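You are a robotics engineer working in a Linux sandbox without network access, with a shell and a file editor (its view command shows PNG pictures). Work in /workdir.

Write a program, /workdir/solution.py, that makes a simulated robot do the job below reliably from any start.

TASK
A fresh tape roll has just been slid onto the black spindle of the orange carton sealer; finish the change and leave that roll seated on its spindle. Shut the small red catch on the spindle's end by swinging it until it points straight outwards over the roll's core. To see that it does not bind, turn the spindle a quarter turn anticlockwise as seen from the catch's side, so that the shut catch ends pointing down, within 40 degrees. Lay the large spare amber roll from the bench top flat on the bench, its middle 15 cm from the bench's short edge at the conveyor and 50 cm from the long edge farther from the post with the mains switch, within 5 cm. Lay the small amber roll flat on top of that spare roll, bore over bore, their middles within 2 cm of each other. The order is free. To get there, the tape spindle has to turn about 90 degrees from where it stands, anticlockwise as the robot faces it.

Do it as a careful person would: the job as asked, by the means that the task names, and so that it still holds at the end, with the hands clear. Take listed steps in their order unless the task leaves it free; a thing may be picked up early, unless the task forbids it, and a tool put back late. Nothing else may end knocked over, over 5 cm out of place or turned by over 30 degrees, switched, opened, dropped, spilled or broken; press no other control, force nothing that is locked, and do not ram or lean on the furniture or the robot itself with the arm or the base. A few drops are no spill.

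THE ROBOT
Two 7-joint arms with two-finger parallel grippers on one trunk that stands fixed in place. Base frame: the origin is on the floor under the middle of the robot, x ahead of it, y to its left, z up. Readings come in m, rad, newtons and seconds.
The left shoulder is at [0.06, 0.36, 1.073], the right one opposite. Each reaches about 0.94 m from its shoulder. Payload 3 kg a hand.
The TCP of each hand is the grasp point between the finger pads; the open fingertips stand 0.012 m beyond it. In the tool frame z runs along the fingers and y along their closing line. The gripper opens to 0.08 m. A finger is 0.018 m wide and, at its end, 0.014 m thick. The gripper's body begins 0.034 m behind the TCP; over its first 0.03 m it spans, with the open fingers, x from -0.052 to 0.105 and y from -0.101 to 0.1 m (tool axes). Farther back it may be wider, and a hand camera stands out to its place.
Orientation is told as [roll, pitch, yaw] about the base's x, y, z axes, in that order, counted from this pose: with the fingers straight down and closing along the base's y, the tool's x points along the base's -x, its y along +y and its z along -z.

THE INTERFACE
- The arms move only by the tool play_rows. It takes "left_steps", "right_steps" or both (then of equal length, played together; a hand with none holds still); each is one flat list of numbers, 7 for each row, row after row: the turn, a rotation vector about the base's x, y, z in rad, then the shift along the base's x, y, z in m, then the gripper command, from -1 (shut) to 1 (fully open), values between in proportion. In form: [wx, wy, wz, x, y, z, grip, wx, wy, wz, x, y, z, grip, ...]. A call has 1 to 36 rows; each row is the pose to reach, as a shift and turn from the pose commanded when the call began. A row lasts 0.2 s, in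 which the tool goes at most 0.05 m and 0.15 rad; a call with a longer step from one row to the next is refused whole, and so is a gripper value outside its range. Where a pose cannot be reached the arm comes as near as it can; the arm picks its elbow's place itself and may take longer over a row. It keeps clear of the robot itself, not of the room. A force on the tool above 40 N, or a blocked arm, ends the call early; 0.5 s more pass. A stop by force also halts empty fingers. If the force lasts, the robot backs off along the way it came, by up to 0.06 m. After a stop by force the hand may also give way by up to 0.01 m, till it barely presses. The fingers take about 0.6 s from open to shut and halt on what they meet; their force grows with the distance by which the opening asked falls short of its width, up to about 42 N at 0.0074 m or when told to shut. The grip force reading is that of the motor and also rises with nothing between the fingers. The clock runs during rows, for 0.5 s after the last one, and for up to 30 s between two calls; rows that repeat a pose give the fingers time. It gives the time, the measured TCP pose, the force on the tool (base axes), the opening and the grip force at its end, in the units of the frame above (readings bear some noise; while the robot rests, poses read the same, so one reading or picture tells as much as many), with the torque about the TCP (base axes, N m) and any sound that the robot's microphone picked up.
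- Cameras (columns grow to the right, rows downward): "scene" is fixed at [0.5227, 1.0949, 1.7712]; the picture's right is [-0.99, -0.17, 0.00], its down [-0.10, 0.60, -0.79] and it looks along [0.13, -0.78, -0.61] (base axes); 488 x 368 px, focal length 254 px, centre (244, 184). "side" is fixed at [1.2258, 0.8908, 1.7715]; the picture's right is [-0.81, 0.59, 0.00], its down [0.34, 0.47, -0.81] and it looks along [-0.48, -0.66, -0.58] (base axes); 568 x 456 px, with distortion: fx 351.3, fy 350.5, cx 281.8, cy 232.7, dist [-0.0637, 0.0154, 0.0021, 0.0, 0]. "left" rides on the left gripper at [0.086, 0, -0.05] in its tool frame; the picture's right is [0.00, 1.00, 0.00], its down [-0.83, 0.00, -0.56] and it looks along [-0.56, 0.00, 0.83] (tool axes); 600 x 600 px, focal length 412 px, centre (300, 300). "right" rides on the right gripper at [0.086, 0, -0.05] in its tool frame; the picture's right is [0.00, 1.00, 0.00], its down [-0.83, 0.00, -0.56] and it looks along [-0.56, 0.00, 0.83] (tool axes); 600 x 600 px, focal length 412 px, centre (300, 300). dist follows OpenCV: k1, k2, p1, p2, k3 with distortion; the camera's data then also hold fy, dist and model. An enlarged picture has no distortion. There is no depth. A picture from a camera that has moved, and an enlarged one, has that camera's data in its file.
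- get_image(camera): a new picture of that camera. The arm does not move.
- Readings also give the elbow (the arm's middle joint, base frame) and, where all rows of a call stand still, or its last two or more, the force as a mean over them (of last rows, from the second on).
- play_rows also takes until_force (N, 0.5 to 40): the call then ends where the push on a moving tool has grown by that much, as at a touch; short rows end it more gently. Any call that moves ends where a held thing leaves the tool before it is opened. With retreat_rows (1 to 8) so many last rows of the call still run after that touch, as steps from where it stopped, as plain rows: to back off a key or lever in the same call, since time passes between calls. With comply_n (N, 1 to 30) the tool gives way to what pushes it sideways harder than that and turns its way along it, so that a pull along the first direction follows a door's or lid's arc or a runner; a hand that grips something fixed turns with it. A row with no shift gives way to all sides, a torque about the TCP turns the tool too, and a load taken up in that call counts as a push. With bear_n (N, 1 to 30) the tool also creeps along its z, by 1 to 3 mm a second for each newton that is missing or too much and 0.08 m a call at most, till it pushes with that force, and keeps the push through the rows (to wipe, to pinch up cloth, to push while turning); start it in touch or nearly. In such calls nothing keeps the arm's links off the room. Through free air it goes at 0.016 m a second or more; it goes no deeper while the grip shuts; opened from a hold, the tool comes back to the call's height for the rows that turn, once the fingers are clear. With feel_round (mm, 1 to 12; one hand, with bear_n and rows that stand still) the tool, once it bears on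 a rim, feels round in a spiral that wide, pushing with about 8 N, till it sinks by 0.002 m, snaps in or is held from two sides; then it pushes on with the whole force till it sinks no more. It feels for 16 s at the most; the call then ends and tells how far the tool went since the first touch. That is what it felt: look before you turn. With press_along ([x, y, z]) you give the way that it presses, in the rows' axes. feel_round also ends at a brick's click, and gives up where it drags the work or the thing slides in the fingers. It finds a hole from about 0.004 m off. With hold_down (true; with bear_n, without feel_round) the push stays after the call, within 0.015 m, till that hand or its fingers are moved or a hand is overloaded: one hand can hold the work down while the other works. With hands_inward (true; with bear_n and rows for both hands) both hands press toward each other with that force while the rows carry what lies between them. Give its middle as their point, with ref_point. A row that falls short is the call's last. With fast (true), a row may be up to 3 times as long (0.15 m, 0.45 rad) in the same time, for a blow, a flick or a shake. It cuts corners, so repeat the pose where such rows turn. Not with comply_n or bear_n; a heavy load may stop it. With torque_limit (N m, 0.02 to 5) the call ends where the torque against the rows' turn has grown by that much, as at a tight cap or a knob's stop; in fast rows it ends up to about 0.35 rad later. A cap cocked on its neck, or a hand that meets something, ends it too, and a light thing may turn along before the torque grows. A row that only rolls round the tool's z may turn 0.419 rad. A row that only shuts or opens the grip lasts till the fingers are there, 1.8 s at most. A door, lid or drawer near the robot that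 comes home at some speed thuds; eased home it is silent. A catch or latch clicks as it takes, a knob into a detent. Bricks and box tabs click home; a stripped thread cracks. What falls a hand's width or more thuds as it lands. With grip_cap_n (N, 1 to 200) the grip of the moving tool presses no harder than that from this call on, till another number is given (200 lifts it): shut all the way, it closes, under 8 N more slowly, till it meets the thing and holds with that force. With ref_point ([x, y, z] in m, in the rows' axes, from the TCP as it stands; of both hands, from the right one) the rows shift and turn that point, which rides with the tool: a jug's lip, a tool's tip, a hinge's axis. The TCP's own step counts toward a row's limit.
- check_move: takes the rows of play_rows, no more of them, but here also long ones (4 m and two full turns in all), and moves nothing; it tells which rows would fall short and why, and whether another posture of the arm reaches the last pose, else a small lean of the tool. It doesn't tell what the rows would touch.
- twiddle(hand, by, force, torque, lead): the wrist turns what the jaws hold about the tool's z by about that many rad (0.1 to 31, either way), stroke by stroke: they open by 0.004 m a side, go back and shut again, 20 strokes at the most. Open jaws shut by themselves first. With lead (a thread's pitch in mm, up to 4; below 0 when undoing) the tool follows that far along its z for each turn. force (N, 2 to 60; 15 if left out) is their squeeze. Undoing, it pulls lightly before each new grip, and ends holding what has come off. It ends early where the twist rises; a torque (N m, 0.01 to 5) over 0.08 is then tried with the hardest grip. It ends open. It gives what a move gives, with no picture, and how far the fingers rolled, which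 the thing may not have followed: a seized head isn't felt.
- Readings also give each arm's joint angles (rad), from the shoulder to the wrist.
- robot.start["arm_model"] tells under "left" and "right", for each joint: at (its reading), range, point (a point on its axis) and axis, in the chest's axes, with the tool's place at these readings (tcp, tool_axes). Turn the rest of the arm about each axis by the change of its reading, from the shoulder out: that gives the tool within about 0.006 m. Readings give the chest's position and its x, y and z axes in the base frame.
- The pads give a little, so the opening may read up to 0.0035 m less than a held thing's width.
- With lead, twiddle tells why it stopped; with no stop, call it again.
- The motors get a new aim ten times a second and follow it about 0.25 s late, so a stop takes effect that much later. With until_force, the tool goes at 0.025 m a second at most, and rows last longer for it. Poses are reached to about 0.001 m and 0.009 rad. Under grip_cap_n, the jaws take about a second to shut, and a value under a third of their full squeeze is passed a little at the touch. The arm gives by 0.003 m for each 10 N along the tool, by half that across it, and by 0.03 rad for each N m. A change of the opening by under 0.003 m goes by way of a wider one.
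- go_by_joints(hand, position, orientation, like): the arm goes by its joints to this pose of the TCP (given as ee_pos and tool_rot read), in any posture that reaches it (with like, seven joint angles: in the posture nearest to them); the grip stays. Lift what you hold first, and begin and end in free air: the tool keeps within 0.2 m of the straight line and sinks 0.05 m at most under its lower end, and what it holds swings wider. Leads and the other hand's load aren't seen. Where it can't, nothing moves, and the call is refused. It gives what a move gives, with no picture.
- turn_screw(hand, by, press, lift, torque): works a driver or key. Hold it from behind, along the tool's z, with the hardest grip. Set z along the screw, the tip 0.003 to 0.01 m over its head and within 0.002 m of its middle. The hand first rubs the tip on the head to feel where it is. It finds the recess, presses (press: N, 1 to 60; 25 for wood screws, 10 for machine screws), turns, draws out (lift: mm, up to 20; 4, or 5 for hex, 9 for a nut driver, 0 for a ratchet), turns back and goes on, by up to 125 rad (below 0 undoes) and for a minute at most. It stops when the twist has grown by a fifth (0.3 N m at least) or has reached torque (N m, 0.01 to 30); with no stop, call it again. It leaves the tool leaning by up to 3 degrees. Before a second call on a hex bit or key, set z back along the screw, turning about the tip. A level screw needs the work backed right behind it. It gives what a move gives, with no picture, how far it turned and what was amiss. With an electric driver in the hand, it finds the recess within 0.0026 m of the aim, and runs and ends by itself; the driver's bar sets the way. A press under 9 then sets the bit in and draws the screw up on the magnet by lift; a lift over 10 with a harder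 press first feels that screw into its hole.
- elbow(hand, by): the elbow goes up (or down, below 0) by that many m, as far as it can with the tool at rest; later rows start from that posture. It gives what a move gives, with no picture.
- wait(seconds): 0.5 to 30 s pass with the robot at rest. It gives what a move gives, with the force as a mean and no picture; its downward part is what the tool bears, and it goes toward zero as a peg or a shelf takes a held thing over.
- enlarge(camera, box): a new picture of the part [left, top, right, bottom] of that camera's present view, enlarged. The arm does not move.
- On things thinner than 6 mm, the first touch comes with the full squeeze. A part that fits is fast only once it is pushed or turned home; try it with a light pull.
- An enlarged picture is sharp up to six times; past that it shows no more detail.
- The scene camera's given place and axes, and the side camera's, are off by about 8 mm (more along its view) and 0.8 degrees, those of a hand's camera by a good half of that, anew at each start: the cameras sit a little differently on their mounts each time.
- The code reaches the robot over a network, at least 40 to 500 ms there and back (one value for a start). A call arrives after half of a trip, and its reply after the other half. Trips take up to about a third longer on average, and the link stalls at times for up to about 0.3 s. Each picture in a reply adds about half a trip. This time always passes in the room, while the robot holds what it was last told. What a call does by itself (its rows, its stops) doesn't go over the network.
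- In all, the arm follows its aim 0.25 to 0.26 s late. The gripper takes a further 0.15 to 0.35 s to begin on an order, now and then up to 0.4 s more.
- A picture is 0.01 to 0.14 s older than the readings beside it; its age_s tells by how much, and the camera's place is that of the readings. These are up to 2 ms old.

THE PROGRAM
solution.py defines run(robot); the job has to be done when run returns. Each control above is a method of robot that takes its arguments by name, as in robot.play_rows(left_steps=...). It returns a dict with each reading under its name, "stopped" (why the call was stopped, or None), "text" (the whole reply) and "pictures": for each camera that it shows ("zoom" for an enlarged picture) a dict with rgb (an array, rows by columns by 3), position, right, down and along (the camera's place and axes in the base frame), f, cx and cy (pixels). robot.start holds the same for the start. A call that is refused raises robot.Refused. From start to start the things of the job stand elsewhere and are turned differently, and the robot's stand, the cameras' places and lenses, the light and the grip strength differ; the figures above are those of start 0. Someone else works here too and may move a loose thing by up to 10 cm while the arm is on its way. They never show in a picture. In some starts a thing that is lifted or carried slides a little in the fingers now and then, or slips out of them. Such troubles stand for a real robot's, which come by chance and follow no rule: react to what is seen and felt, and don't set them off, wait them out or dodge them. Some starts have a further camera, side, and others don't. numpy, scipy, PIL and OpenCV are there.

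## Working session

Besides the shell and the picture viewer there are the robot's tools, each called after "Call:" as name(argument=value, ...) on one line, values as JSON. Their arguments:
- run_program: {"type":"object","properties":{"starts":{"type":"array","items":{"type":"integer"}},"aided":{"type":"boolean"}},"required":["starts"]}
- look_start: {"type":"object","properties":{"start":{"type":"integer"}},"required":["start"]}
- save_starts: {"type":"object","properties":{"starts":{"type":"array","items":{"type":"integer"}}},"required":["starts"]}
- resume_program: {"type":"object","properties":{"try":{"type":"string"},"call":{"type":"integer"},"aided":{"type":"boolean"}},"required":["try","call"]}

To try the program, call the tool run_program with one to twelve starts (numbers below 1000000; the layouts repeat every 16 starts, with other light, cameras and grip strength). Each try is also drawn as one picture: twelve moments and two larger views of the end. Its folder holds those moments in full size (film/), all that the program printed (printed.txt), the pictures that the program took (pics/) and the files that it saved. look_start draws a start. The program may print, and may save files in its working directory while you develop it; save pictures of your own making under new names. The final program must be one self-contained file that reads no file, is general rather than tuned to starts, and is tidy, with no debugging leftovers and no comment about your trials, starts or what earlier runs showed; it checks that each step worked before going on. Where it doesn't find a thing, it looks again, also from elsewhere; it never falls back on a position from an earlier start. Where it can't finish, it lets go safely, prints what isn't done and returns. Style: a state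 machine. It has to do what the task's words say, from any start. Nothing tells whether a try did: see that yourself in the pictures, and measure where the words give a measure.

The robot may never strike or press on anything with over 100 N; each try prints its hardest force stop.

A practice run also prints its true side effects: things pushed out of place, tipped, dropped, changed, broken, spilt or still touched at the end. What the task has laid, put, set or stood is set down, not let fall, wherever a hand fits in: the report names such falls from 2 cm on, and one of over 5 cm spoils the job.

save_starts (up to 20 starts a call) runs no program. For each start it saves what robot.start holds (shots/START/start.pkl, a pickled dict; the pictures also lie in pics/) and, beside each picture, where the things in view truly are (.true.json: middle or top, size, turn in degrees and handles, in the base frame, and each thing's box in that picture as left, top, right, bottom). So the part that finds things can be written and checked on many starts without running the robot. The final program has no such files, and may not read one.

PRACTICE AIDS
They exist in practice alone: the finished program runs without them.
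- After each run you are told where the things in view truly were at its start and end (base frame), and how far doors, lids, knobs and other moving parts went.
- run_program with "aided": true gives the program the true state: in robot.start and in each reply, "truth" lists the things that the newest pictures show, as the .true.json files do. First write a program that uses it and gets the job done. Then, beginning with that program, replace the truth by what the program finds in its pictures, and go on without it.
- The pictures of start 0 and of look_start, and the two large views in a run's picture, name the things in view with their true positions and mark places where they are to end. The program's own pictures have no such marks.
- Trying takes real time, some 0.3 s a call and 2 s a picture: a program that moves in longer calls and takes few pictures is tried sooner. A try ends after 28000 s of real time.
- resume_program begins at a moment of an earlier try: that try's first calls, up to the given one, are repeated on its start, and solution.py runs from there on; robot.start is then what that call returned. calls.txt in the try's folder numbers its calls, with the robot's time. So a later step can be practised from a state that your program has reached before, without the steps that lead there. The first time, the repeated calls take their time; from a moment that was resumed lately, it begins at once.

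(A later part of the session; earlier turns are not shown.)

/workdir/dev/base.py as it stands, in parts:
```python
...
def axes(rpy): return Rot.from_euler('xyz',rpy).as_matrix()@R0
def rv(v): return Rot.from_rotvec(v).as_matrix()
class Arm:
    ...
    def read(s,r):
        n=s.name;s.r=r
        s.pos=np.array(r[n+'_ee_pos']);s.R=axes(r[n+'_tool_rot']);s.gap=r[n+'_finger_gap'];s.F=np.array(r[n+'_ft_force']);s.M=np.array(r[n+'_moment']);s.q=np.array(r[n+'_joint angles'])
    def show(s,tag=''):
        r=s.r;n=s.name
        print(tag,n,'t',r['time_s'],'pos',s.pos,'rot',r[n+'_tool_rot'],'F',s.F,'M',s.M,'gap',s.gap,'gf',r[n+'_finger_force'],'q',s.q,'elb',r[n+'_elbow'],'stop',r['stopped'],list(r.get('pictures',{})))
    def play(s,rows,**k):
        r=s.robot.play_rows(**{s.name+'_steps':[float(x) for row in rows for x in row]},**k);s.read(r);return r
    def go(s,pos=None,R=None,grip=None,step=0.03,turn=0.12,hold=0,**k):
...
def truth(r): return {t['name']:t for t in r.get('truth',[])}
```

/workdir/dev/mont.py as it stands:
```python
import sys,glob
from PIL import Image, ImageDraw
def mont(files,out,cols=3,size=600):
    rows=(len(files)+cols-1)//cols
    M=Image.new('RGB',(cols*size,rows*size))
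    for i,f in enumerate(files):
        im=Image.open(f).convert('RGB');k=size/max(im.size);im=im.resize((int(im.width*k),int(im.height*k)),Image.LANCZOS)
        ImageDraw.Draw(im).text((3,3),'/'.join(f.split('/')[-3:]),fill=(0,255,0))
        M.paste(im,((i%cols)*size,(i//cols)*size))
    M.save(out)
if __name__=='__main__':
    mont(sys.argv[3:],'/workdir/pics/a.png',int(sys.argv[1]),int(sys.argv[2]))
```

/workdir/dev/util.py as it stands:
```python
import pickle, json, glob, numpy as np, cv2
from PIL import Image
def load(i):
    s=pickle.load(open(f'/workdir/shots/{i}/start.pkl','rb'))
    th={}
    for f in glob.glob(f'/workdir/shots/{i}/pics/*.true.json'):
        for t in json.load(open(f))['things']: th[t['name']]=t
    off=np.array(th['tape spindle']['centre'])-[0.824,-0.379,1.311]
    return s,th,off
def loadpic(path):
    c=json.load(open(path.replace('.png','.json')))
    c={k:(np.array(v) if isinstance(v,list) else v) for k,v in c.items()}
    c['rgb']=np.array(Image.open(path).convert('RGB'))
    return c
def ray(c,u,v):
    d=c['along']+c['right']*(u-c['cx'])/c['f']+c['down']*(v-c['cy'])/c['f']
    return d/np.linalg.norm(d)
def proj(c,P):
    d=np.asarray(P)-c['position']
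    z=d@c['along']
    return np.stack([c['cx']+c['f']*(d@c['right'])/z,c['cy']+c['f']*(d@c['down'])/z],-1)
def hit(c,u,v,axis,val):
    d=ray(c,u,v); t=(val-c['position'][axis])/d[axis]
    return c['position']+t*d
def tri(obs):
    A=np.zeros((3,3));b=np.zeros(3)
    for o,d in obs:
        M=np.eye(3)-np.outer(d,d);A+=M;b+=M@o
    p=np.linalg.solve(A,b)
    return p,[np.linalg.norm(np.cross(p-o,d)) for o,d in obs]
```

View /workdir/pics/a.png

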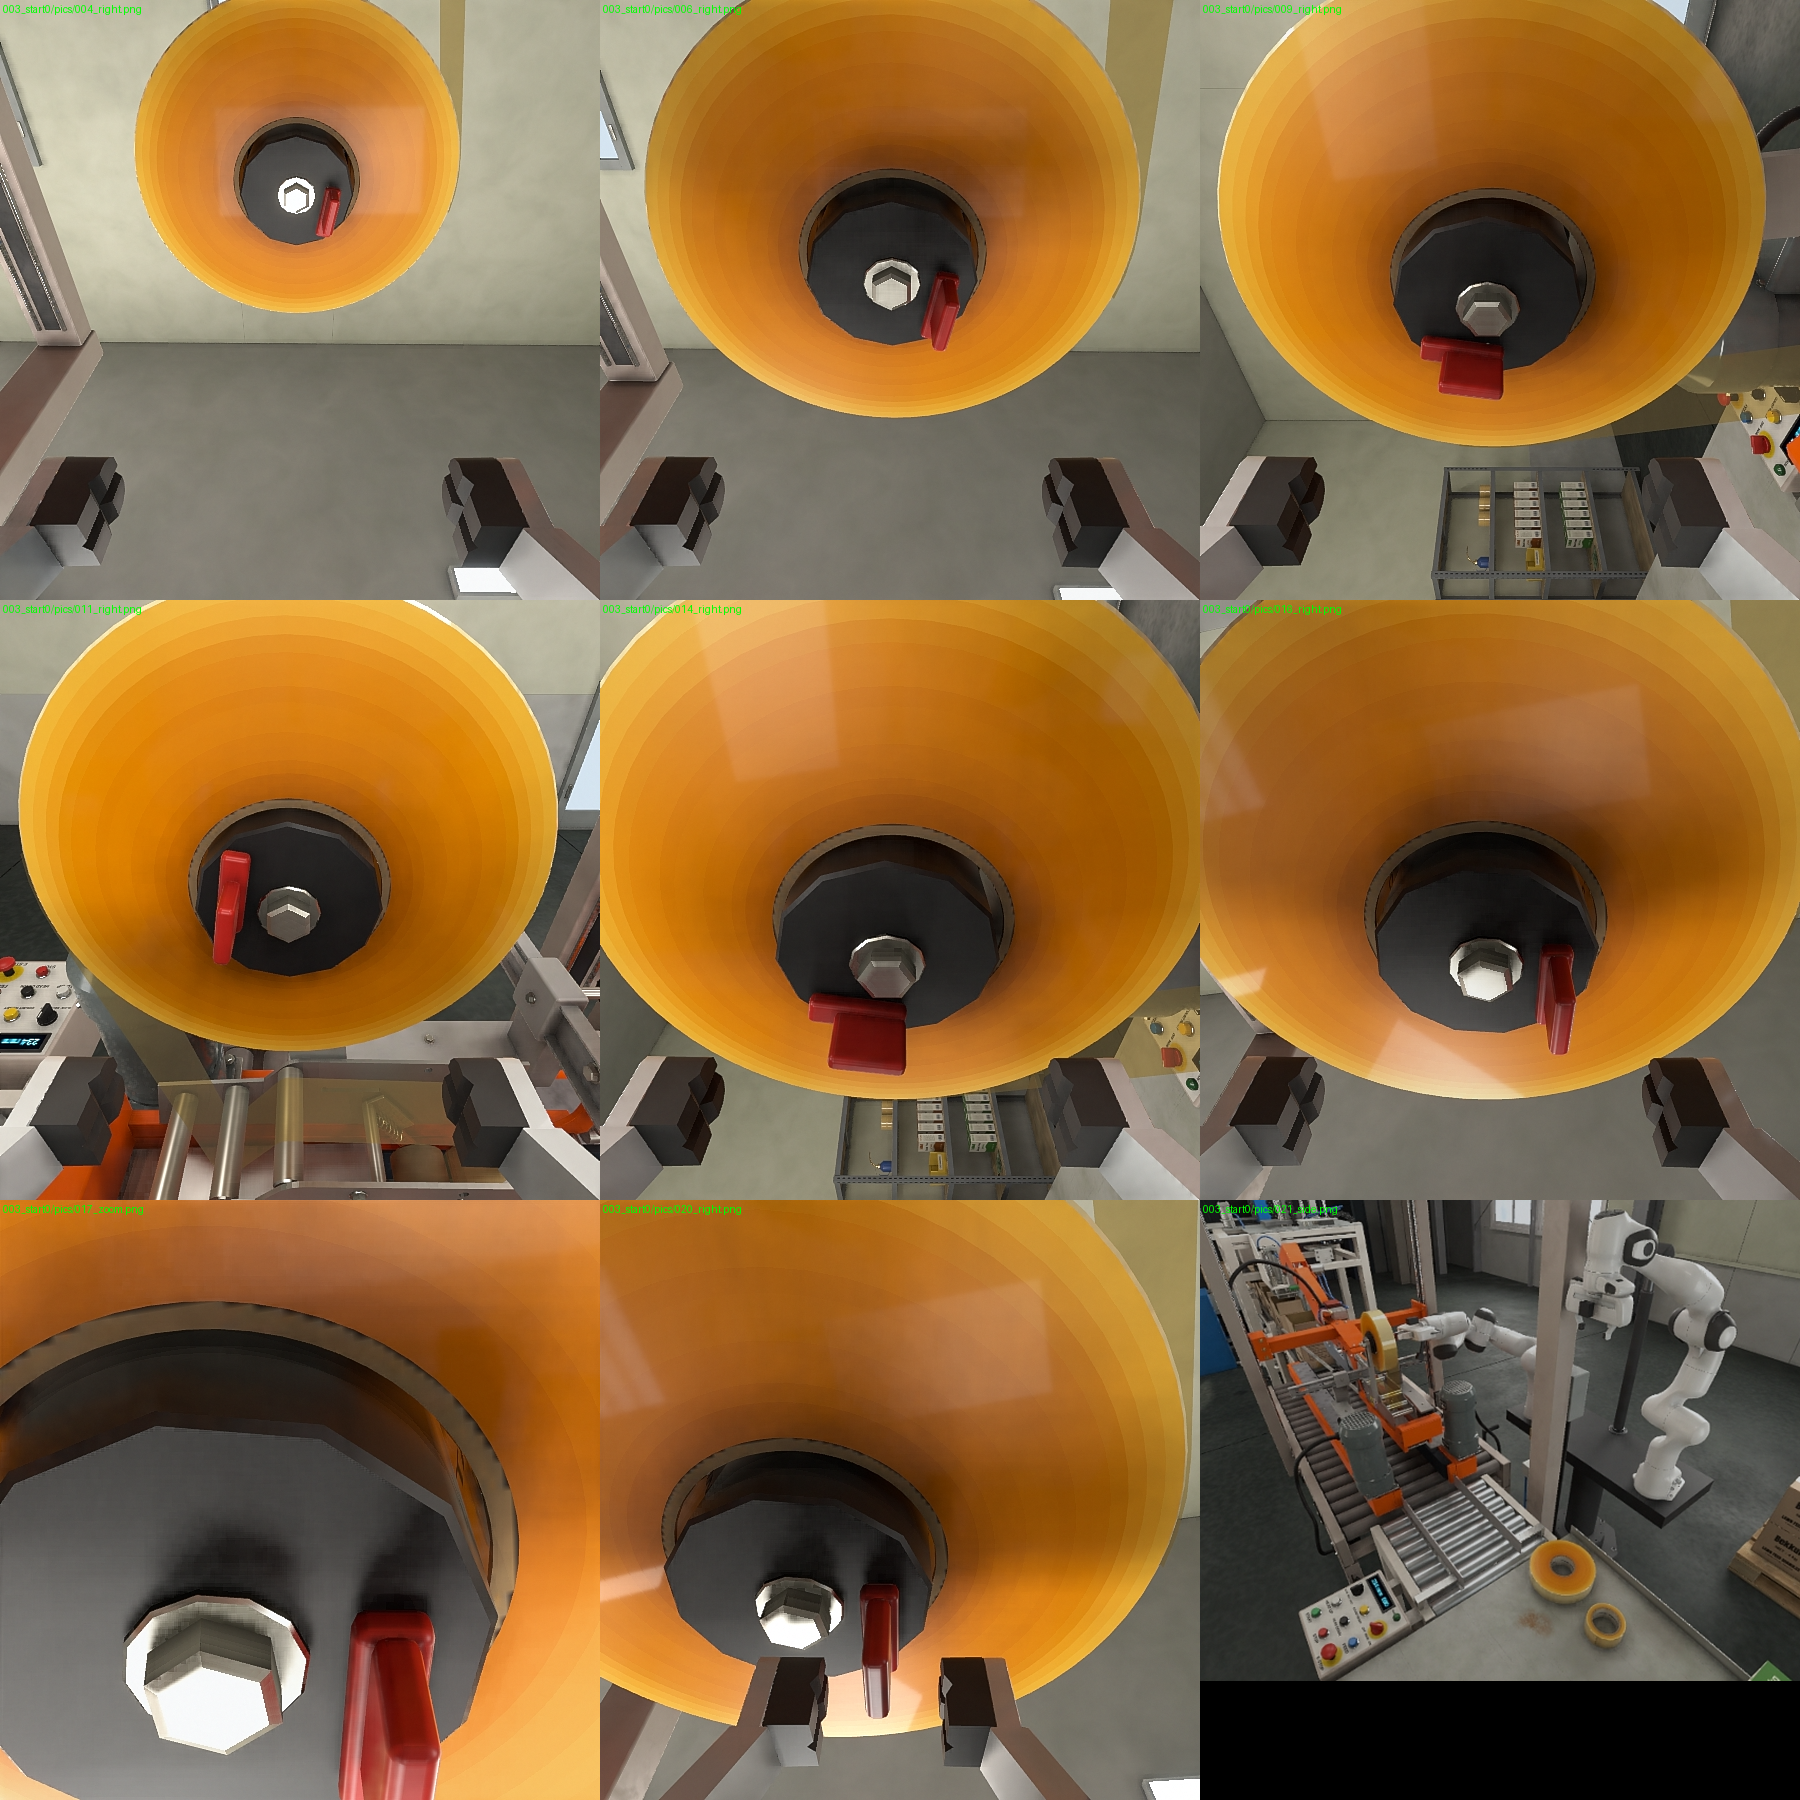

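```bash
cd /workdir/dev; cat > c1.py <<'E'
from util import *
np.set_printoptions(precision=4,suppress=True,linewidth=200)
for i in range(16):
    s,th,off=load(i)
    print(i,[(k,v['rgb'].shape[:2],v['f'],v['cx'],v['cy'],'dist' in v) for k,v in s['pictures'].items() if k in('left','right')], s['pictures']['left']['position']-s['left_ee_pos'],s['pictures']['left']['along'])
c=loadpic('/workdir/runs/003_start0/pics/014_right.png')
a=c['rgb'].astype(float)
for u,v in [(265,440),(220,400),(265,468),(290,490),(300,215),(300,200),(150,100),(300,228),(290,280),(285,365),(500,100),(590,230)]:
    print((u,v),a[v-1:v+2,u-1:u+2].mean((0,1)).round())
c=loadpic('/workdir/runs/003_start0/pics/020_right.png')
a=c['rgb'].astype(float)
for u,v in [(277,490),(277,420),(300,510),(250,500),(330,490)]:
    print((u,v),a[v-1:v+2,u-1:u+2].mean((0,1)).round())
E
python3 c1.py
```

```text
0 [('right', (600, 600), 411.8, 300.0, 300.0, False), ('left', (600, 600), 411.8, 300.0, 300.0, False)] [-0.0864  0.0017  0.051 ] [ 0.5626 -0.0026 -0.8267]
1 [('right', (600, 600), 411.8, 300.0, 300.0, False), ('left', (600, 600), 411.8, 300.0, 300.0, False)] [-0.0876 -0.001   0.0509] [ 0.5614 -0.0006 -0.8276]
2 [('right', (600, 600), 411.8, 300.0, 300.0, False), ('left', (600, 600), 411.8, 300.0, 300.0, False)] [-0.0865  0.0014  0.0507] [ 0.5636 -0.0001 -0.826 ]
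3 [('right', (600, 600), 411.8, 300.0, 300.0, False), ('left', (600, 600), 411.8, 300.0, 300.0, False)] [-0.0875 -0.0011  0.0507] [ 0.5625  0.0002 -0.8269]
4 [('right', (600, 600), 411.8, 300.0, 300.0, False), ('left', (600, 600), 411.8, 300.0, 300.0, False)] [-0.087   0.0005  0.0504] [ 0.5628 -0.0003 -0.8266]
5 [('right', (600, 600), 411.8, 300.0, 300.0, False), ('left', (600, 600), 411.8, 300.0, 300.0, False)] [-0.0876 -0.0002  0.0506] [ 0.5624 -0.0003 -0.8268]
6 [('right', (600, 600), 411.8, 300.0, 300.0, False), ('left', (600, 600), 411.8, 300.0, 300.0, False)] [-0.0869  0.0012  0.0505] [ 0.5625  0.0003 -0.8268]
7 [('right', (600, 600), 411.8, 300.0, 300.0, False), ('left', (600, 600), 411.8, 300.0, 300.0, False)] [-0.0852  0.0012  0.0507] [ 0.5629 -0.0005 -0.8264]
8 [('right', (600, 600), 411.8, 300.0, 300.0, False), ('left', (600, 600), 411.8, 300.0, 300.0, False)] [-0.0863 -0.001   0.0506] [ 0.5624 -0.0003 -0.8269]
9 [('right', (600, 600), 411.8, 300.0, 300.0, False), ('left', (600, 600), 411.8, 300.0, 300.0, False)] [-0.0848 -0.0005  0.051 ] [ 0.5619 -0.0018 -0.8272]
10 [('right', (600, 600), 411.8, 300.0, 300.0, False), ('left', (600, 600), 411.8, 300.0, 300.0, False)] [-0.0847  0.0007  0.0508] [ 0.5621 -0.0004 -0.8271]
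11 [('right', (600, 600), 411.8, 300.0, 300.0, False), ('left', (600, 600), 411.8, 300.0, 300.0, False)] [-0.088   0.0004  0.0509] [ 0.5618 -0.0002 -0.8273]
12 [('right', (600, 600), 411.8, 300.0, 300.0, False), ('left', (600, 600), 411.8, 300.0, 300.0, False)] [-0.0877  0.0004  0.0507] [ 0.5615  0.0015 -0.8275]
13 [('right', (600, 600), 411.8, 300.0, 300.0, False), ('left', (600, 600), 411.8, 300.0, 300.0, False)] [-0.0877  0.      0.0507] [ 0.5622  0.0006 -0.8269]
14 [('right', (600, 600), 411.8, 300.0, 300.0, False), ('left', (600, 600), 411.8, 300.0, 300.0, False)] [-0.0863 -0.0014  0.0509] [ 0.5622  0.0012 -0.8269]
15 [('right', (600, 600), 411.8, 300.0, 300.0, False), ('left', (600, 600), 411.8, 300.0, 300.0, False)] [-0.0876  0.0003  0.0506] [ 0.5621  0.0005 -0.827 ]
(265, 440) [95. 16. 11.]
(220, 400) [88. 15. 10.]
(265, 468) [143.  68.  64.]
(290, 490) [222. 163.  72.]
(300, 215) [144.  76.  15.]
(300, 200) [152.  81.  18.]
(150, 100) [224. 152.  83.]
(300, 228) [100.  79.  56.]
(290, 280) [35. 33. 32.]
(285, 365) [122. 115. 104.]
(500, 100) [159.  96.  16.]
(590, 230) [167. 112.  23.]
(277, 490) [191. 174. 171.]
(277, 420) [74. 13.  4.]
(300, 510) [255. 217. 175.]
(250, 500) [255. 216. 179.]
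(330, 490) [239. 160.  84.]
```

```bash
cd /workdir/dev; cat > c2.py <<'E'
from util import *
from base import axes
from scipy.spatial.transform import Rotation as Rot
P=[('004',[0.5798,-0.3798,1.3101],[0.632,-1.57,-0.633]),('006',[0.6854,-0.3798,1.3111],[0.021,-1.569,-0.024]),('009',[0.7051,-0.3781,1.3102],[-1.567,0.004,1.572]),('011',[0.705,-0.3794,1.3116],[-2.894,1.569,0.246]),('014',[0.7344,-0.3789,1.3108],[-1.573,-0.002,1.574]),('016',[0.7347,-0.3791,1.3109],[1.56,-1.394,-1.557]),('020',[0.756,-0.3572,1.3192],[1.606,-1.396,-1.608]),('000',[0.3764,-0.1636,1.4345],[0,0,0])]
for n,p,r in P:
    c=loadpic(f'/workdir/runs/003_start0/pics/{n}_right.png');R=axes(r)
    print(n,R.T@(c['position']-p),R.T@c['along'],R.T@c['right'],c['age_s'])
E
python3 c2.py
```

```text
004 [ 0.0865 -0.0001 -0.0495] [-0.5619 -0.0012  0.8272] [0.0032 1.     0.0036] 0.034
006 [ 0.0869  0.0005 -0.0494] [-0.5632 -0.0001  0.8263] [0.0027 1.     0.0019] 0.017
009 [ 0.0864  0.0003 -0.0498] [-0.5629 -0.0016  0.8265] [-0.0008  1.      0.0014] 0.039
011 [ 0.086  -0.0002 -0.0497] [-0.5619  0.0006  0.8272] [-0.0002  1.     -0.0009] 0.031
014 [ 0.0855  0.0003 -0.049 ] [-0.561   0.0012  0.8279] [ 0.0005  1.     -0.0012] 0.046
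016 [ 0.0865  0.0001 -0.0492] [-0.5623  0.0026  0.8269] [0.0056 1.     0.0006] 0.036
020 [ 0.0863  0.0001 -0.0496] [-0.5629  0.0004  0.8266] [0.0022 1.     0.001 ] 0.046
000 [ 0.0853  0.     -0.0502] [-0.5626 -0.0025  0.8268] [-0.0006  1.      0.0027] 0.036
```

```bash
cd /workdir/dev; cat > g1.py <<'E'
from util import *
from scipy.spatial.transform import Rotation as Rot
from scipy.optimize import least_squares
from scipy.ndimage import map_coordinates, gaussian_filter
np.set_printoptions(precision=4,suppress=True,linewidth=200)
names=['004','006','009','011','014','016','020']
V=[loadpic(f'/workdir/runs/003_start0/pics/{n}_right.png') for n in names]
def pr(c,P,m):
    A=np.array([c['right'],c['down'],c['along']]).T
    o=c['position']+A@m[:3];A=A@Rot.from_rotvec(m[3:]).as_matrix()
    d=(P-o)@A
    return np.stack([c['cx']+c['f']*d[...,0]/d[...,2]-.5,c['cy']+c['f']*d[...,1]/d[...,2]-.5],-1)
th=np.linspace(0,2*np.pi,120,endpoint=False)
def circ(C,r): return C+r*np.stack([0*th,np.cos(th),np.sin(th)],-1)
def edges(F,p,sign,w):
    t=np.roll(p,-1,0)-np.roll(p,1,0);n=np.stack([t[:,1],-t[:,0]],-1);n/=np.linalg.norm(n,axis=1)[:,None]
    n*=np.sign(((p-p.mean(0))*n).sum(1))[:,None]
    s=np.arange(-w,w+.1,.25);q=p[:,None]+s[None,:,None]*n[:,None]
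    f=map_coordinates(F,[q[...,1],q[...,0]],order=1,cval=np.nan)
    g=sign*(f[:,8:]-f[:,:-8]);g=np.nan_to_num(g);k=g.argmax(1)
    ok=(g.max(1)>30)&~np.isnan(f).any(1)
    return p+s[k+4][:,None]*n,n,ok
def redmask(c):
    a=c['rgb'].astype(float);R,G,B=a[...,0],a[...,1],a[...,2]
    m=((R-G)>0.25*R+8)&((G-B)<0.25*(R-B))
    n,l,st,ce=cv2.connectedComponentsWithStats(cv2.morphologyEx(m.astype(np.uint8),cv2.MORPH_OPEN,np.ones((2,2))))
    p=pr(c,np.array([0.775,-0.358,1.318]),np.zeros(6))
    k=min(range(1,n),key=lambda i:np.linalg.norm(ce[i]-p)+(1e3 if st[i,4]<100 else 0))
    return l==k
ph=np.linspace(0,2*np.pi,32,endpoint=False);D=np.stack([np.cos(ph),np.sin(ph)],-1)
sup=[]
for c in V:
    c['F']=gaussian_filter(c['rgb'][...,0].astype(float)-c['rgb'][...,2],0.8)
    c['m']=redmask(c);y,x=np.nonzero(c['m']);sup.append((np.stack([x,y],-1)@D.T).max(0)+.4)
def catch(g,pv,a):
    u=np.array([0,np.cos(a),np.sin(a)]);v=np.array([0,-np.sin(a),np.cos(a)]);o=np.array([-1.,0,0])
    return np.array([pv+u*i+v*j+o*k for (l0,l1,w,h0,h1) in (g[:5],np.r_[g[5:8],g[4],g[8]]) for i in(l0,l1) for j in(-w,w) for k in(h0,h1)])
x=np.r_[np.zeros(6),0.799,-0.379,1.309,0.105,0.041,-0.008,0.024,0.005,-0.003,0.003,-0.004,0.02,0.003,0.025]
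pv=np.array([0.785,-0.357,1.311])
for w in [25,10,4,3]:
    E=[]
    for c in V:
        e=[]
        for r,sg in ((x[9],-1),(x[10],1)):
            p=pr(c,circ(x[6:9],r),x[:6]);q,n,ok=edges(c['F'],p,sg,w)
            if sg>0: ok&=(circ(np.zeros(3),1)@(c['position']-x[6:9]))>0
            e.append((q,n,ok))
        E.append(e)
    def f(x,parts=False):
        r=[]
        for c,e,s in zip(V,E,sup):
            for rad,(q,n,ok) in zip(x[9:11],e):
                r.append(((pr(c,circ(x[6:9],rad),x[:6])-q)*n).sum(1)[ok])
            r.append((pr(c,catch(x[11:],pv,np.radians(100)),x[:6])@D.T).max(0)+1e-3*c['f']/np.linalg.norm(pv-c['position'])-s)
        return r if parts else np.concatenate(r+[[(x[6]-0.799)*3e3]])
    x=least_squares(f,x,loss='soft_l1',x_scale=1e-3).x
    print(x)
print([('%.2f'%np.median(np.abs(r)),len(r)) for r in f(x,True)])
from mont import mont
fs=[]
for i,c in enumerate(V[:6]+V[6:]):
    im=c['rgb'].copy();im[c['m']]=(0,0,255)
    for r in x[9:11]:
        for p in pr(c,circ(x[6:9],r),x[:6]): cv2.circle(im,tuple(np.round(p).astype(int)),1,(0,255,0),-1)
    for p in pr(c,catch(x[11:],pv,np.radians(100)),x[:6]): cv2.circle(im,tuple(np.round(p).astype(int)),1,(0,255,255),-1)
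    for h in (0,0.005,0.01,0.015): cv2.circle(im,tuple(np.round(pr(c,np.array([.788-h,-.379,1.311]),x[:6])).astype(int)),2,(255,0,255),-1)
    Image.fromarray(im).save(f'/tmp/v{i}.png');fs.append(f'/tmp/v{i}.png')
mont(fs[1:],'/workdir/pics/a.png',3,600)
E
python3 g1.py
```

```text
[ 0.0035 -0.0057 -0.0012 -0.0033  0.0005  0.0025  0.799  -0.3792  1.3088  0.104   0.0411 -0.0048  0.0257  0.0039  0.002   0.0042 -0.0052  0.0165  0.0015  0.0228]
[ 0.0039 -0.0061 -0.0012 -0.0052 -0.0009  0.0023  0.799  -0.3791  1.3087  0.1041  0.0416 -0.0049  0.0257  0.0039  0.0017  0.0039 -0.0052  0.0164  0.0016  0.0226]
[ 0.0039 -0.0062 -0.0012 -0.0054 -0.0008  0.0022  0.799  -0.3791  1.3087  0.1041  0.0416 -0.0049  0.0257  0.0039  0.0017  0.0039 -0.0052  0.0164  0.0016  0.0226]
[ 0.0039 -0.0062 -0.0012 -0.0054 -0.0008  0.0022  0.799  -0.3791  1.3087  0.1042  0.0416 -0.0049  0.0257  0.0039  0.0017  0.0039 -0.0052  0.0164  0.0016  0.0226]
[('0.24', 105), ('0.00', 6), ('0.73', 32), ('0.24', 103), ('0.25', 28), ('0.28', 32), ('0.24', 103), ('0.25', 60), ('0.46', 32), ('0.26', 107), ('0.26', 60), ('0.63', 32), ('0.25', 70), ('0.26', 60), ('0.49', 32), ('0.25', 63), ('0.25', 32), ('0.61', 32), ('0.49', 47), ('0.26', 47), ('0.94', 32)]
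```

View /workdir/pics/a.png

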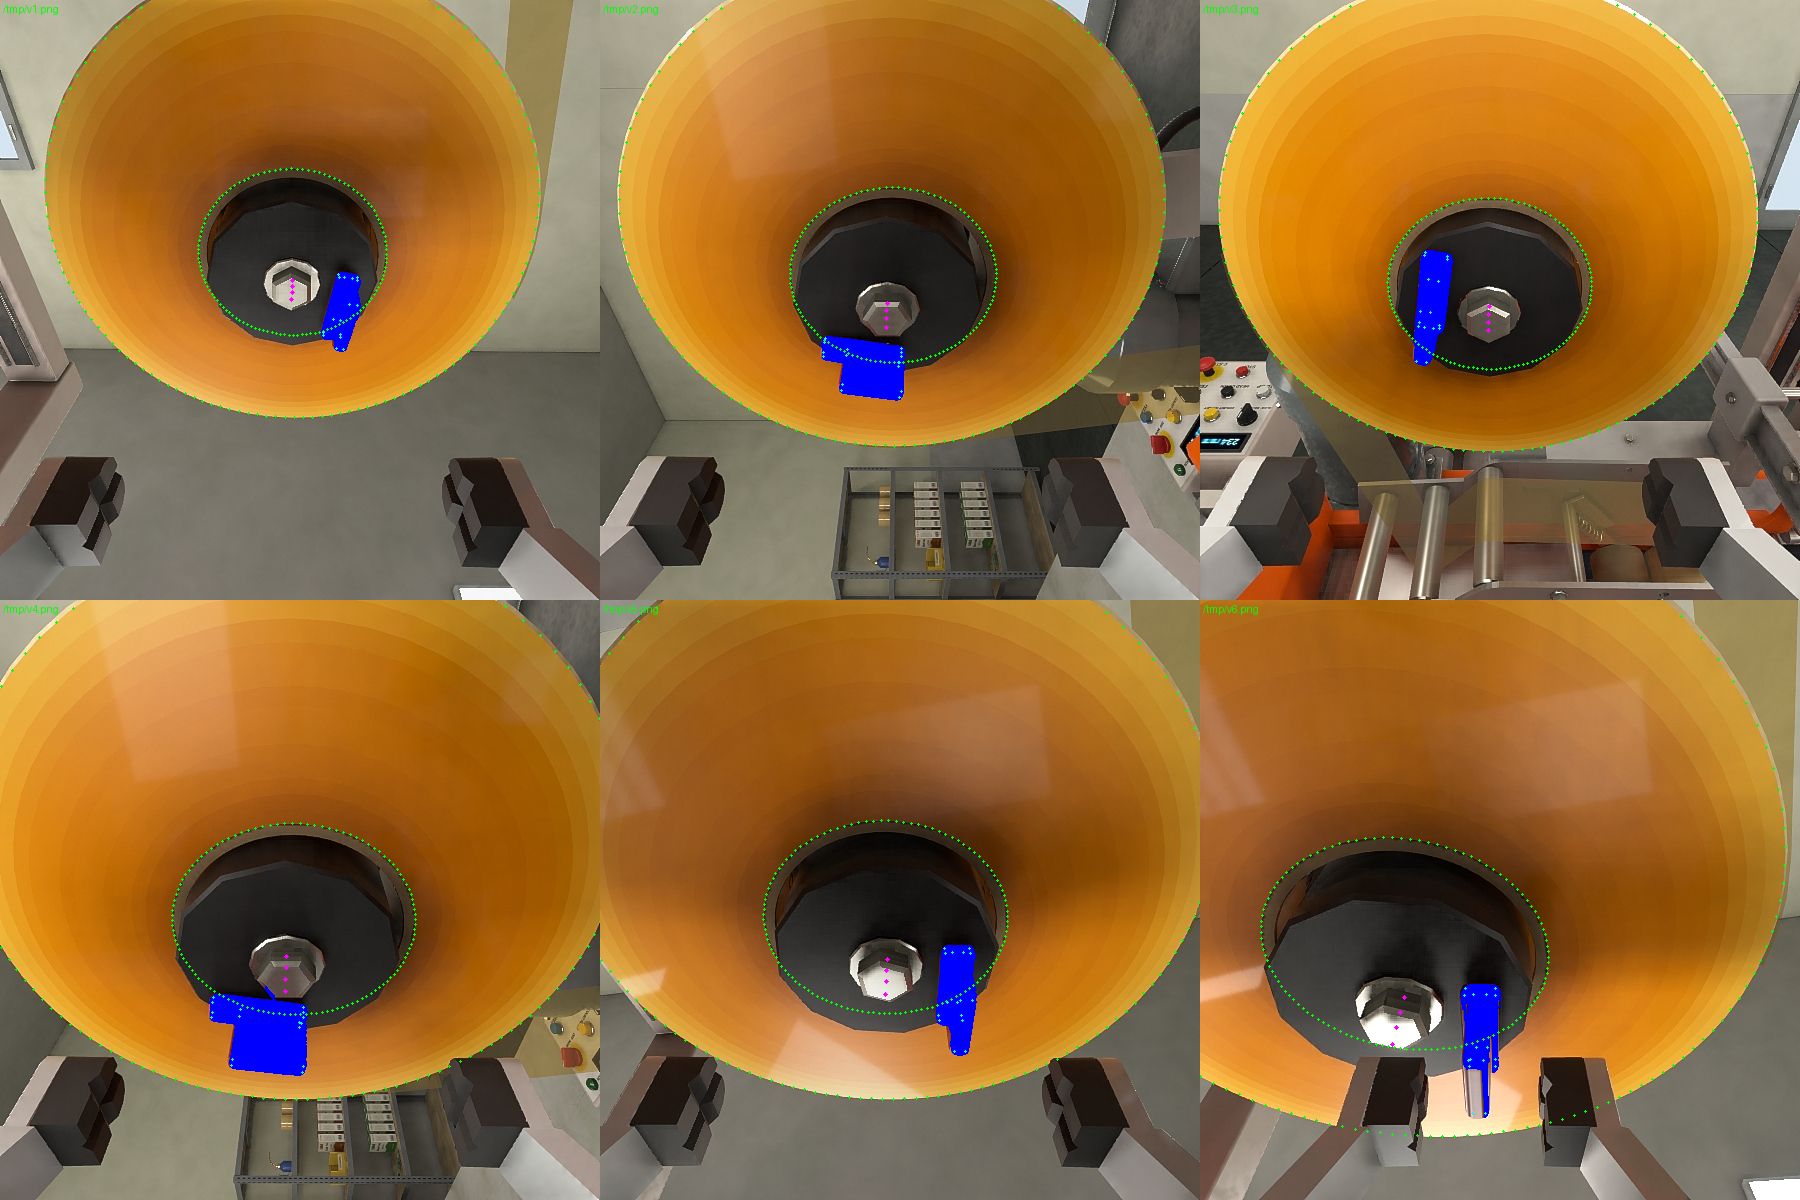

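```bash
cd /workdir; cat dev/base.py > solution.py; cat >> solution.py <<'E'
def arc(A,centre,ang,n,**k):
    rows=[]
    for i in range(1,n+1):
        w=np.array([ang*i/n,0,0]);p=centre+rv(w)@(A.pos-centre)
        rows.append(np.r_[w,p-A.pos,A.grip])
    r=A.play(rows,**k);A.show('arc');print(r['text'].split('chest axes')[1][60:]);return r
def st(robot,A):
    r=robot.get_image(camera='right');T=truth(r)
    print('   catch',T['tape roll catch']['now'],'spindle',T['tape spindle']['now'],T.get('large tape roll'))
def run(robot):
    L=Arm(robot,'left');R=Arm(robot,'right')
    T=truth(robot.start);sp=np.array(T['tape spindle']['centre']);pv=np.array(T['tape roll catch']['pivot'])
    R.go([R.pos[0],-0.38,R.pos[2]])
    F=axes([0,-np.pi/2,0])
    r=robot.go_by_joints(hand='right',position=[0.58,-0.38,1.31],orientation=[0,-np.pi/2,0],like=[1.05,-0.85,-0.94,2.31,-2.5,0.42,1.86]);R.read(r);R.show('joints')
    a=np.radians(100);u=np.array([0,np.cos(a),np.sin(a)])
    G=rv([a-np.pi/2,0,0])@F
    R.go(pv+u*0.006-[0.05,0,0],G,grip=-0.4)
    r=robot.get_image(camera='right');print(list(r));c=r['pictures']['right'];print(R.R.T@(c['position']-R.pos),R.R.T@c['along'],R.R.T@c['right'])
    R.read(robot.wait(seconds=0.5));R.show('wait');print(R.R.T@(c['position']-R.pos),R.R.T@c['along'],R.R.T@c['right'])
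    r=robot.get_image(camera='right');c=r['pictures']['right'];print(R.R.T@(c['position']-R.pos),R.R.T@c['along'],R.R.T@c['right'])
    R.go(pv+u*0.006-[0.021,0,0],G,step=0.005,until_force=6)
    R.go(grip=-1,hold=3,grip_cap_n=25)
    st(robot,R)
    for k in range(4):
        arc(R,pv,-np.radians(25.5),5);st(robot,R)
    for k in range(3):
        arc(R,sp,-np.radians(30),5);st(robot,R)
    R.go(grip=-0.4,hold=3)
    R.go(R.pos-[0.06,0,0],step=0.01)
    st(robot,R)
    robot.wait(seconds=3)
    st(robot,R)
E
```

```text
(no output)
```

Call:
run_program(starts=[0], aided=true)

```text
start 0: the program ran to its end; ended at 45 s after 28 calls; force stops 0; side effects: none; picture: runs/004_start0/film.png
truly, at the start (base frame, m): tape roll catch middle [0.775, -0.358, 1.318], turned to 100.0 degrees (shut 0.0, open 120.0); tape spindle middle [0.824, -0.379, 1.311], turned to 0.0 degrees (shut 0.0, open 360.0); spare machine tape roll middle [0.635, 0.425, 0.74], turned -23.0 degrees; hand tape roll middle [0.666, 0.633, 0.74], turned -2.0 degrees; mains isolator middle [0.267, 0.07, 1.125], turned to 45.0 degrees (shut -45.0, open 45.0)
truly, at the end (base frame, m): tape roll catch middle [0.775, -0.38, 1.281], turned to 0.0 degrees (shut 0.0, open 120.0); tape spindle middle [0.824, -0.379, 1.311], turned to 91.9 degrees (shut 0.0, open 360.0); spare machine tape roll middle [0.635, 0.425, 0.74], turned -23.0 degrees; hand tape roll middle [0.666, 0.633, 0.74], turned -2.0 degrees; large tape roll middle [0.823, -0.379, 1.309], turned 90.0 degrees; pressure wheel middle [0.676, -0.416, 0.946], turned to 0.0 degrees (shut 0.0, open 360.0); tape applying roller middle [0.819, -0.495, 0.976], turned to 0.0 degrees (shut 0.0, open 360.0);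 mains isolator middle [0.267, 0.07, 1.125], turned to 45.0 degrees (shut -45.0, open 45.0); pressure wheel middle [0.961, -0.416, 0.946], turned to 0.0 degrees (shut 0.0, open 360.0)
truly, parts that move: tape roll catch turns from 0 (shut) to 120 (open) degrees: 100 at the start, -0 to 100 on the way, 0 at the end; tape spindle turns from 0 (shut) to 360 (open) degrees: 0 at the start, 0 to 91.9 on the way, 91.9 at the end; mains isolator turns from -45 (shut) to 45 (open) degrees: 45 at the start, 45 to 45 on the way, 45 at the end; pressure wheel turns from 0 (shut) to 360 (open) degrees: 0 at the start, 0 to 0 on the way, 0 at the end; pressure wheel turns from 0 (shut) to 360 (open) degrees: 0 at the start, 0 to 0 on the way, 0 at the end; pressure wheel turns from 0 (shut) to 360 (open) degrees: 0 at the start, 0 to 0 on the way, 0 at the end; tape applying roller turns from 0 (shut) to 360 (open) degrees: 0 at the start, 0 to 0 on the way, 0 at the end
], 'yaw': 90.0, 'tilt': 90, 'foot_top_z': [1.204, 1.414]}
arc right t 27.0 pos [ 0.7647 -0.3504  1.31  ] rot [-1.569, 0.03, 1.575] F [-2.   0.3 -2.4] M [ 0.2  -0.07  0.36] gap 0.0057 gf 25.0 q [ 1.801 -0.367 -1.672  1.726 -2.697  0.26   0.744] elb [0.1649, -0.4591, 1.3664] stop None []
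, 1.0]]
heard: click
   catch -0.0 spindle 1.5 {'name': 'large tape roll', 'centre': [0.823, -0.378, 1.309], 'size': [0.21, 0.21, 0.048], 'yaw': 90.0, 'tilt': 90, 'foot_top_z': [1.204, 1.414]}
arc right t 29.5 pos [ 0.7646 -0.3545  1.2959] rot [-1.569, 0.551, 1.571] F [-1.4  0.2 -6.9] M [ 0.32 -0.02  0.03] gap 0.0057 gf 25.2 q [ 1.791 -0.389 -1.662  1.756 -2.733  0.29   0.237] elb [0.1691, -0.465, 1.3604] stop None []
, 1.0]]
   catch -0.0 spindle 31.3 {'name': 'large tape roll', 'centre': [0.823, -0.379, 1.309], 'size': [0.21, 0.21, 0.048], 'yaw': 90.0, 'tilt': 90, 'foot_top_z': [1.165, 1.452]}
arc right t 32.0 pos [ 0.7645 -0.3656  1.2856] rot [-1.569, 1.075, 1.571] F [-2.3 -1.9 -7.4] M [0.28 0.   0.05] gap 0.0057 gf 25.4 q [ 1.768 -0.447 -1.635  1.778 -2.761  0.314 -0.318] elb [0.1673, -0.4821, 1.356] stop None []
, 1.0]]
   catch -0.0 spindle 61.4 {'name': 'large tape roll', 'centre': [0.823, -0.378, 1.309], 'size': [0.21, 0.21, 0.048], 'yaw': 90.0, 'tilt': 90, 'foot_top_z': [1.164, 1.454]}
arc right t 34.4 pos [ 0.7647 -0.3798  1.2821] rot [1.515, 1.538, -1.625] F [ 2.8  0.4 -8.8] M [0.08 0.23 0.  ] gap 0.0057 gf 25.5 q [ 1.742 -0.518 -1.606  1.782 -2.768  0.316 -0.911] elb [0.1661, -0.5027, 1.3467] stop None []
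, 1.0]]
   catch -0.0 spindle 91.8 {'name': 'large tape roll', 'centre': [0.823, -0.379, 1.309], 'size': [0.21, 0.21, 0.048], 'yaw': 90.0, 'tilt': 90, 'foot_top_z': [1.199, 1.419]}
go right t 38.1 pos [ 0.7636 -0.3802  1.2816] rot [1.546, 1.538, -1.596] F [ 0.3 -0.6 -0.6] M [0.02 0.04 0.01] gap 0.0239 gf 0.0 q [ 1.74  -0.52  -1.604  1.785 -2.772  0.319 -0.908] elb [0.1661, -0.5027, 1.3467] stop None []
go right t 40.2 pos [ 0.7053 -0.3793  1.283 ] rot [1.531, 1.538, -1.611] F [ 0.1 -1.1 -1. ] M [-0.02 -0.01 -0.01] gap 0.0239 gf 0.0 q [ 1.4   -0.565 -1.288  2.004 -2.745  0.367 -0.951] elb [0.1108, -0.52, 1.3499] stop None []
   catch 0.0 spindle 91.9 {'name': 'large tape roll', 'centre': [0.823, -0.379, 1.309], 'size': [0.21, 0.21, 0.048], 'yaw': 90.0, 'tilt': 90, 'foot_top_z': [1.199, 1.418]}
   catch 0.0 spindle 91.9 {'name': 'large tape roll', 'centre': [0.823, -0.379, 1.309], 'size': [0.21, 0.21, 0.048], 'yaw': 90.0, 'tilt': 90, 'foot_top_z': [1.199, 1.418]}
```

```bash
cd /workdir; head -24 runs/004_start0/printed.txt | cut -c1-260;  python3 dev/mont.py 4 450 $(ls runs/004_start0/pics/*.png | grep -v 000_)
```

```text
go right t 2.6 pos [ 0.376  -0.3806  1.4343] rot [0.001, 0.0, 0.001] F [-0.6  0.8 -0.4] M [-0.01  0.01  0.05] gap 0.0799 gf 0.2 q [ 0.232 -0.496 -0.166  1.574 -0.086  2.056  0.044] elb [-0.0136, -0.3924, 1.3901] stop None []
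joints right t 6.9 pos [ 0.5801 -0.3795  1.3102] rot [0.409, -1.569, -0.41] F [ 0.2  0.1 -0.1] M [ 0.02  0.03 -0.01] gap 0.0799 gf 0.0 q [ 1.004 -0.906 -0.902  2.375 -2.463  0.438  1.817] elb [-0.0035, -0.5749, 1.3071] stop None []
go right t 9.0 pos [ 0.7344 -0.3589  1.3163] rot [1.59, -1.398, -1.592] F [-0.4 -0.2 -0.1] M [ 0.02 -0.01  0.02] gap 0.0236 gf 0.1 q [ 1.703 -1.023 -1.295  1.951 -2.506  0.6    1.707] elb [0.1746, -0.6037, 1.2556] stop None []
['stopped', 'text', 'taken', 'truth', 'pictures']
[ 0.086   0.0001 -0.0495] [-0.5622  0.0005  0.827 ] [0.003  1.     0.0013]
wait right t 10.9 pos [ 0.7344 -0.3591  1.3165] rot [1.585, -1.398, -1.586] F [-0.5 -0.2 -0.3] M [-0.01 -0.03 -0.03] gap 0.0236 gf 0.1 q [ 1.702 -1.023 -1.295  1.951 -2.505  0.599  1.705] elb [0.1705, -0.603, 1.2575] stop None []
[ 0.0863  0.0003 -0.0494] [-0.5631 -0.0002  0.8264] [0.003  1.     0.0022]
[ 0.0863  0.0002 -0.0495] [-0.5632 -0.0002  0.8264] [0.0031 1.     0.0023]
go right t 13.7 pos [ 0.7648 -0.3578  1.3172] rot [1.583, -1.398, -1.585] F [ 0.8  1.  -1. ] M [-0.01  0.   -0.02] gap 0.0236 gf 0.1 q [ 1.806 -1.023 -1.358  1.84  -2.508  0.578  1.681] elb [0.201, -0.5947, 1.2532] stop None []
go right t 16.4 pos [ 0.7647 -0.3583  1.3171] rot [1.592, -1.398, -1.59] F [-0.1 -3.1 -0.6] M [0.   0.34 0.08] gap 0.0057 gf 25.5 q [ 1.806 -1.026 -1.358  1.838 -2.512  0.574  1.681] elb [0.201, -0.5947, 1.2532] stop None []
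   catch 100.0 spindle 0.0 {'name': 'large tape roll', 'centre': [0.823, -0.379, 1.309], 'size': [0.21, 0.21, 0.048], 'yaw': 90.0, 'tilt': 90, 'foot_top_z': [1.204, 1.414]}
arc right t 18.9 pos [ 0.7647 -0.3552  1.3169] rot [-1.571, -1.297, 1.572] F [ 1.  -2.4  0.1] M [-0.01 -0.35  0.05] gap 0.0057 gf 25.2 q [ 1.778 -0.85  -1.424  1.81  -2.505  0.482  1.403] elb [0.1874, -0.5689, 1.2918] stop None []

   catch 74.4 spindle 0.1 {'name': 'large tape roll', 'centre': [0.823, -0.379, 1.309], 'size': [0.21, 0.21, 0.048], 'yaw': 90.0, 'tilt': 90, 'foot_top_z': [1.204, 1.414]}
arc right t 21.3 pos [ 0.7646 -0.353   1.3156] rot [-1.57, -0.854, 1.571] F [-0.4 -2.9  0.5] M [ 0.03  0.19 -0.19] gap 0.0057 gf 25.1 q [ 1.763 -0.681 -1.494  1.782 -2.529  0.398  1.152] elb [0.1783, -0.5357, 1.3227] stop None []

   catch 49.1 spindle 0.2 {'name': 'large tape roll', 'centre': [0.823, -0.379, 1.309], 'size': [0.21, 0.21, 0.048], 'yaw': 90.0, 'tilt': 90, 'foot_top_z': [1.204, 1.414]}
arc right t 23.8 pos [ 0.7648 -0.3511  1.3132] rot [-1.571, -0.412, 1.571] F [ 0.5 -2.7  0.2] M [ 0.   -0.2   0.21] gap 0.0057 gf 25.3 q [ 1.766 -0.511 -1.576  1.752 -2.595  0.321  0.941] elb [0.1707, -0.4948, 1.3488] stop None []

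   catch 23.7 spindle 0.2 {'name': 'large tape roll', 'centre': [0.823, -0.379, 1.309], 'size': [0.21, 0.21, 0.048], 'yaw': 90.0, 'tilt': 90, 'foot_top_z': [1.204, 1.414]}
arc right t 27.0 pos [ 0.7647 -0.3504  1.31  ] rot [-1.569, 0.03, 1.575] F [-2.   0.3 -2.4] M [ 0.2  -0.07  0.36] gap 0.0057 gf 25.0 q [ 1.801 -0.367 -1.672  1.726 -2.697  0.26   0.744] elb [0.1649, -0.4591, 1.3664] stop None []
, 1.0]]
heard: click
   catch -0.0 spindle 1.5 {'name': 'large tape roll', 'centre': [0.823, -0.378, 1.309], 'size': [0.21, 0.21, 0.048], 'yaw': 90.0, 'tilt': 90, 'foot_top_z': [1.204, 1.414]}
```

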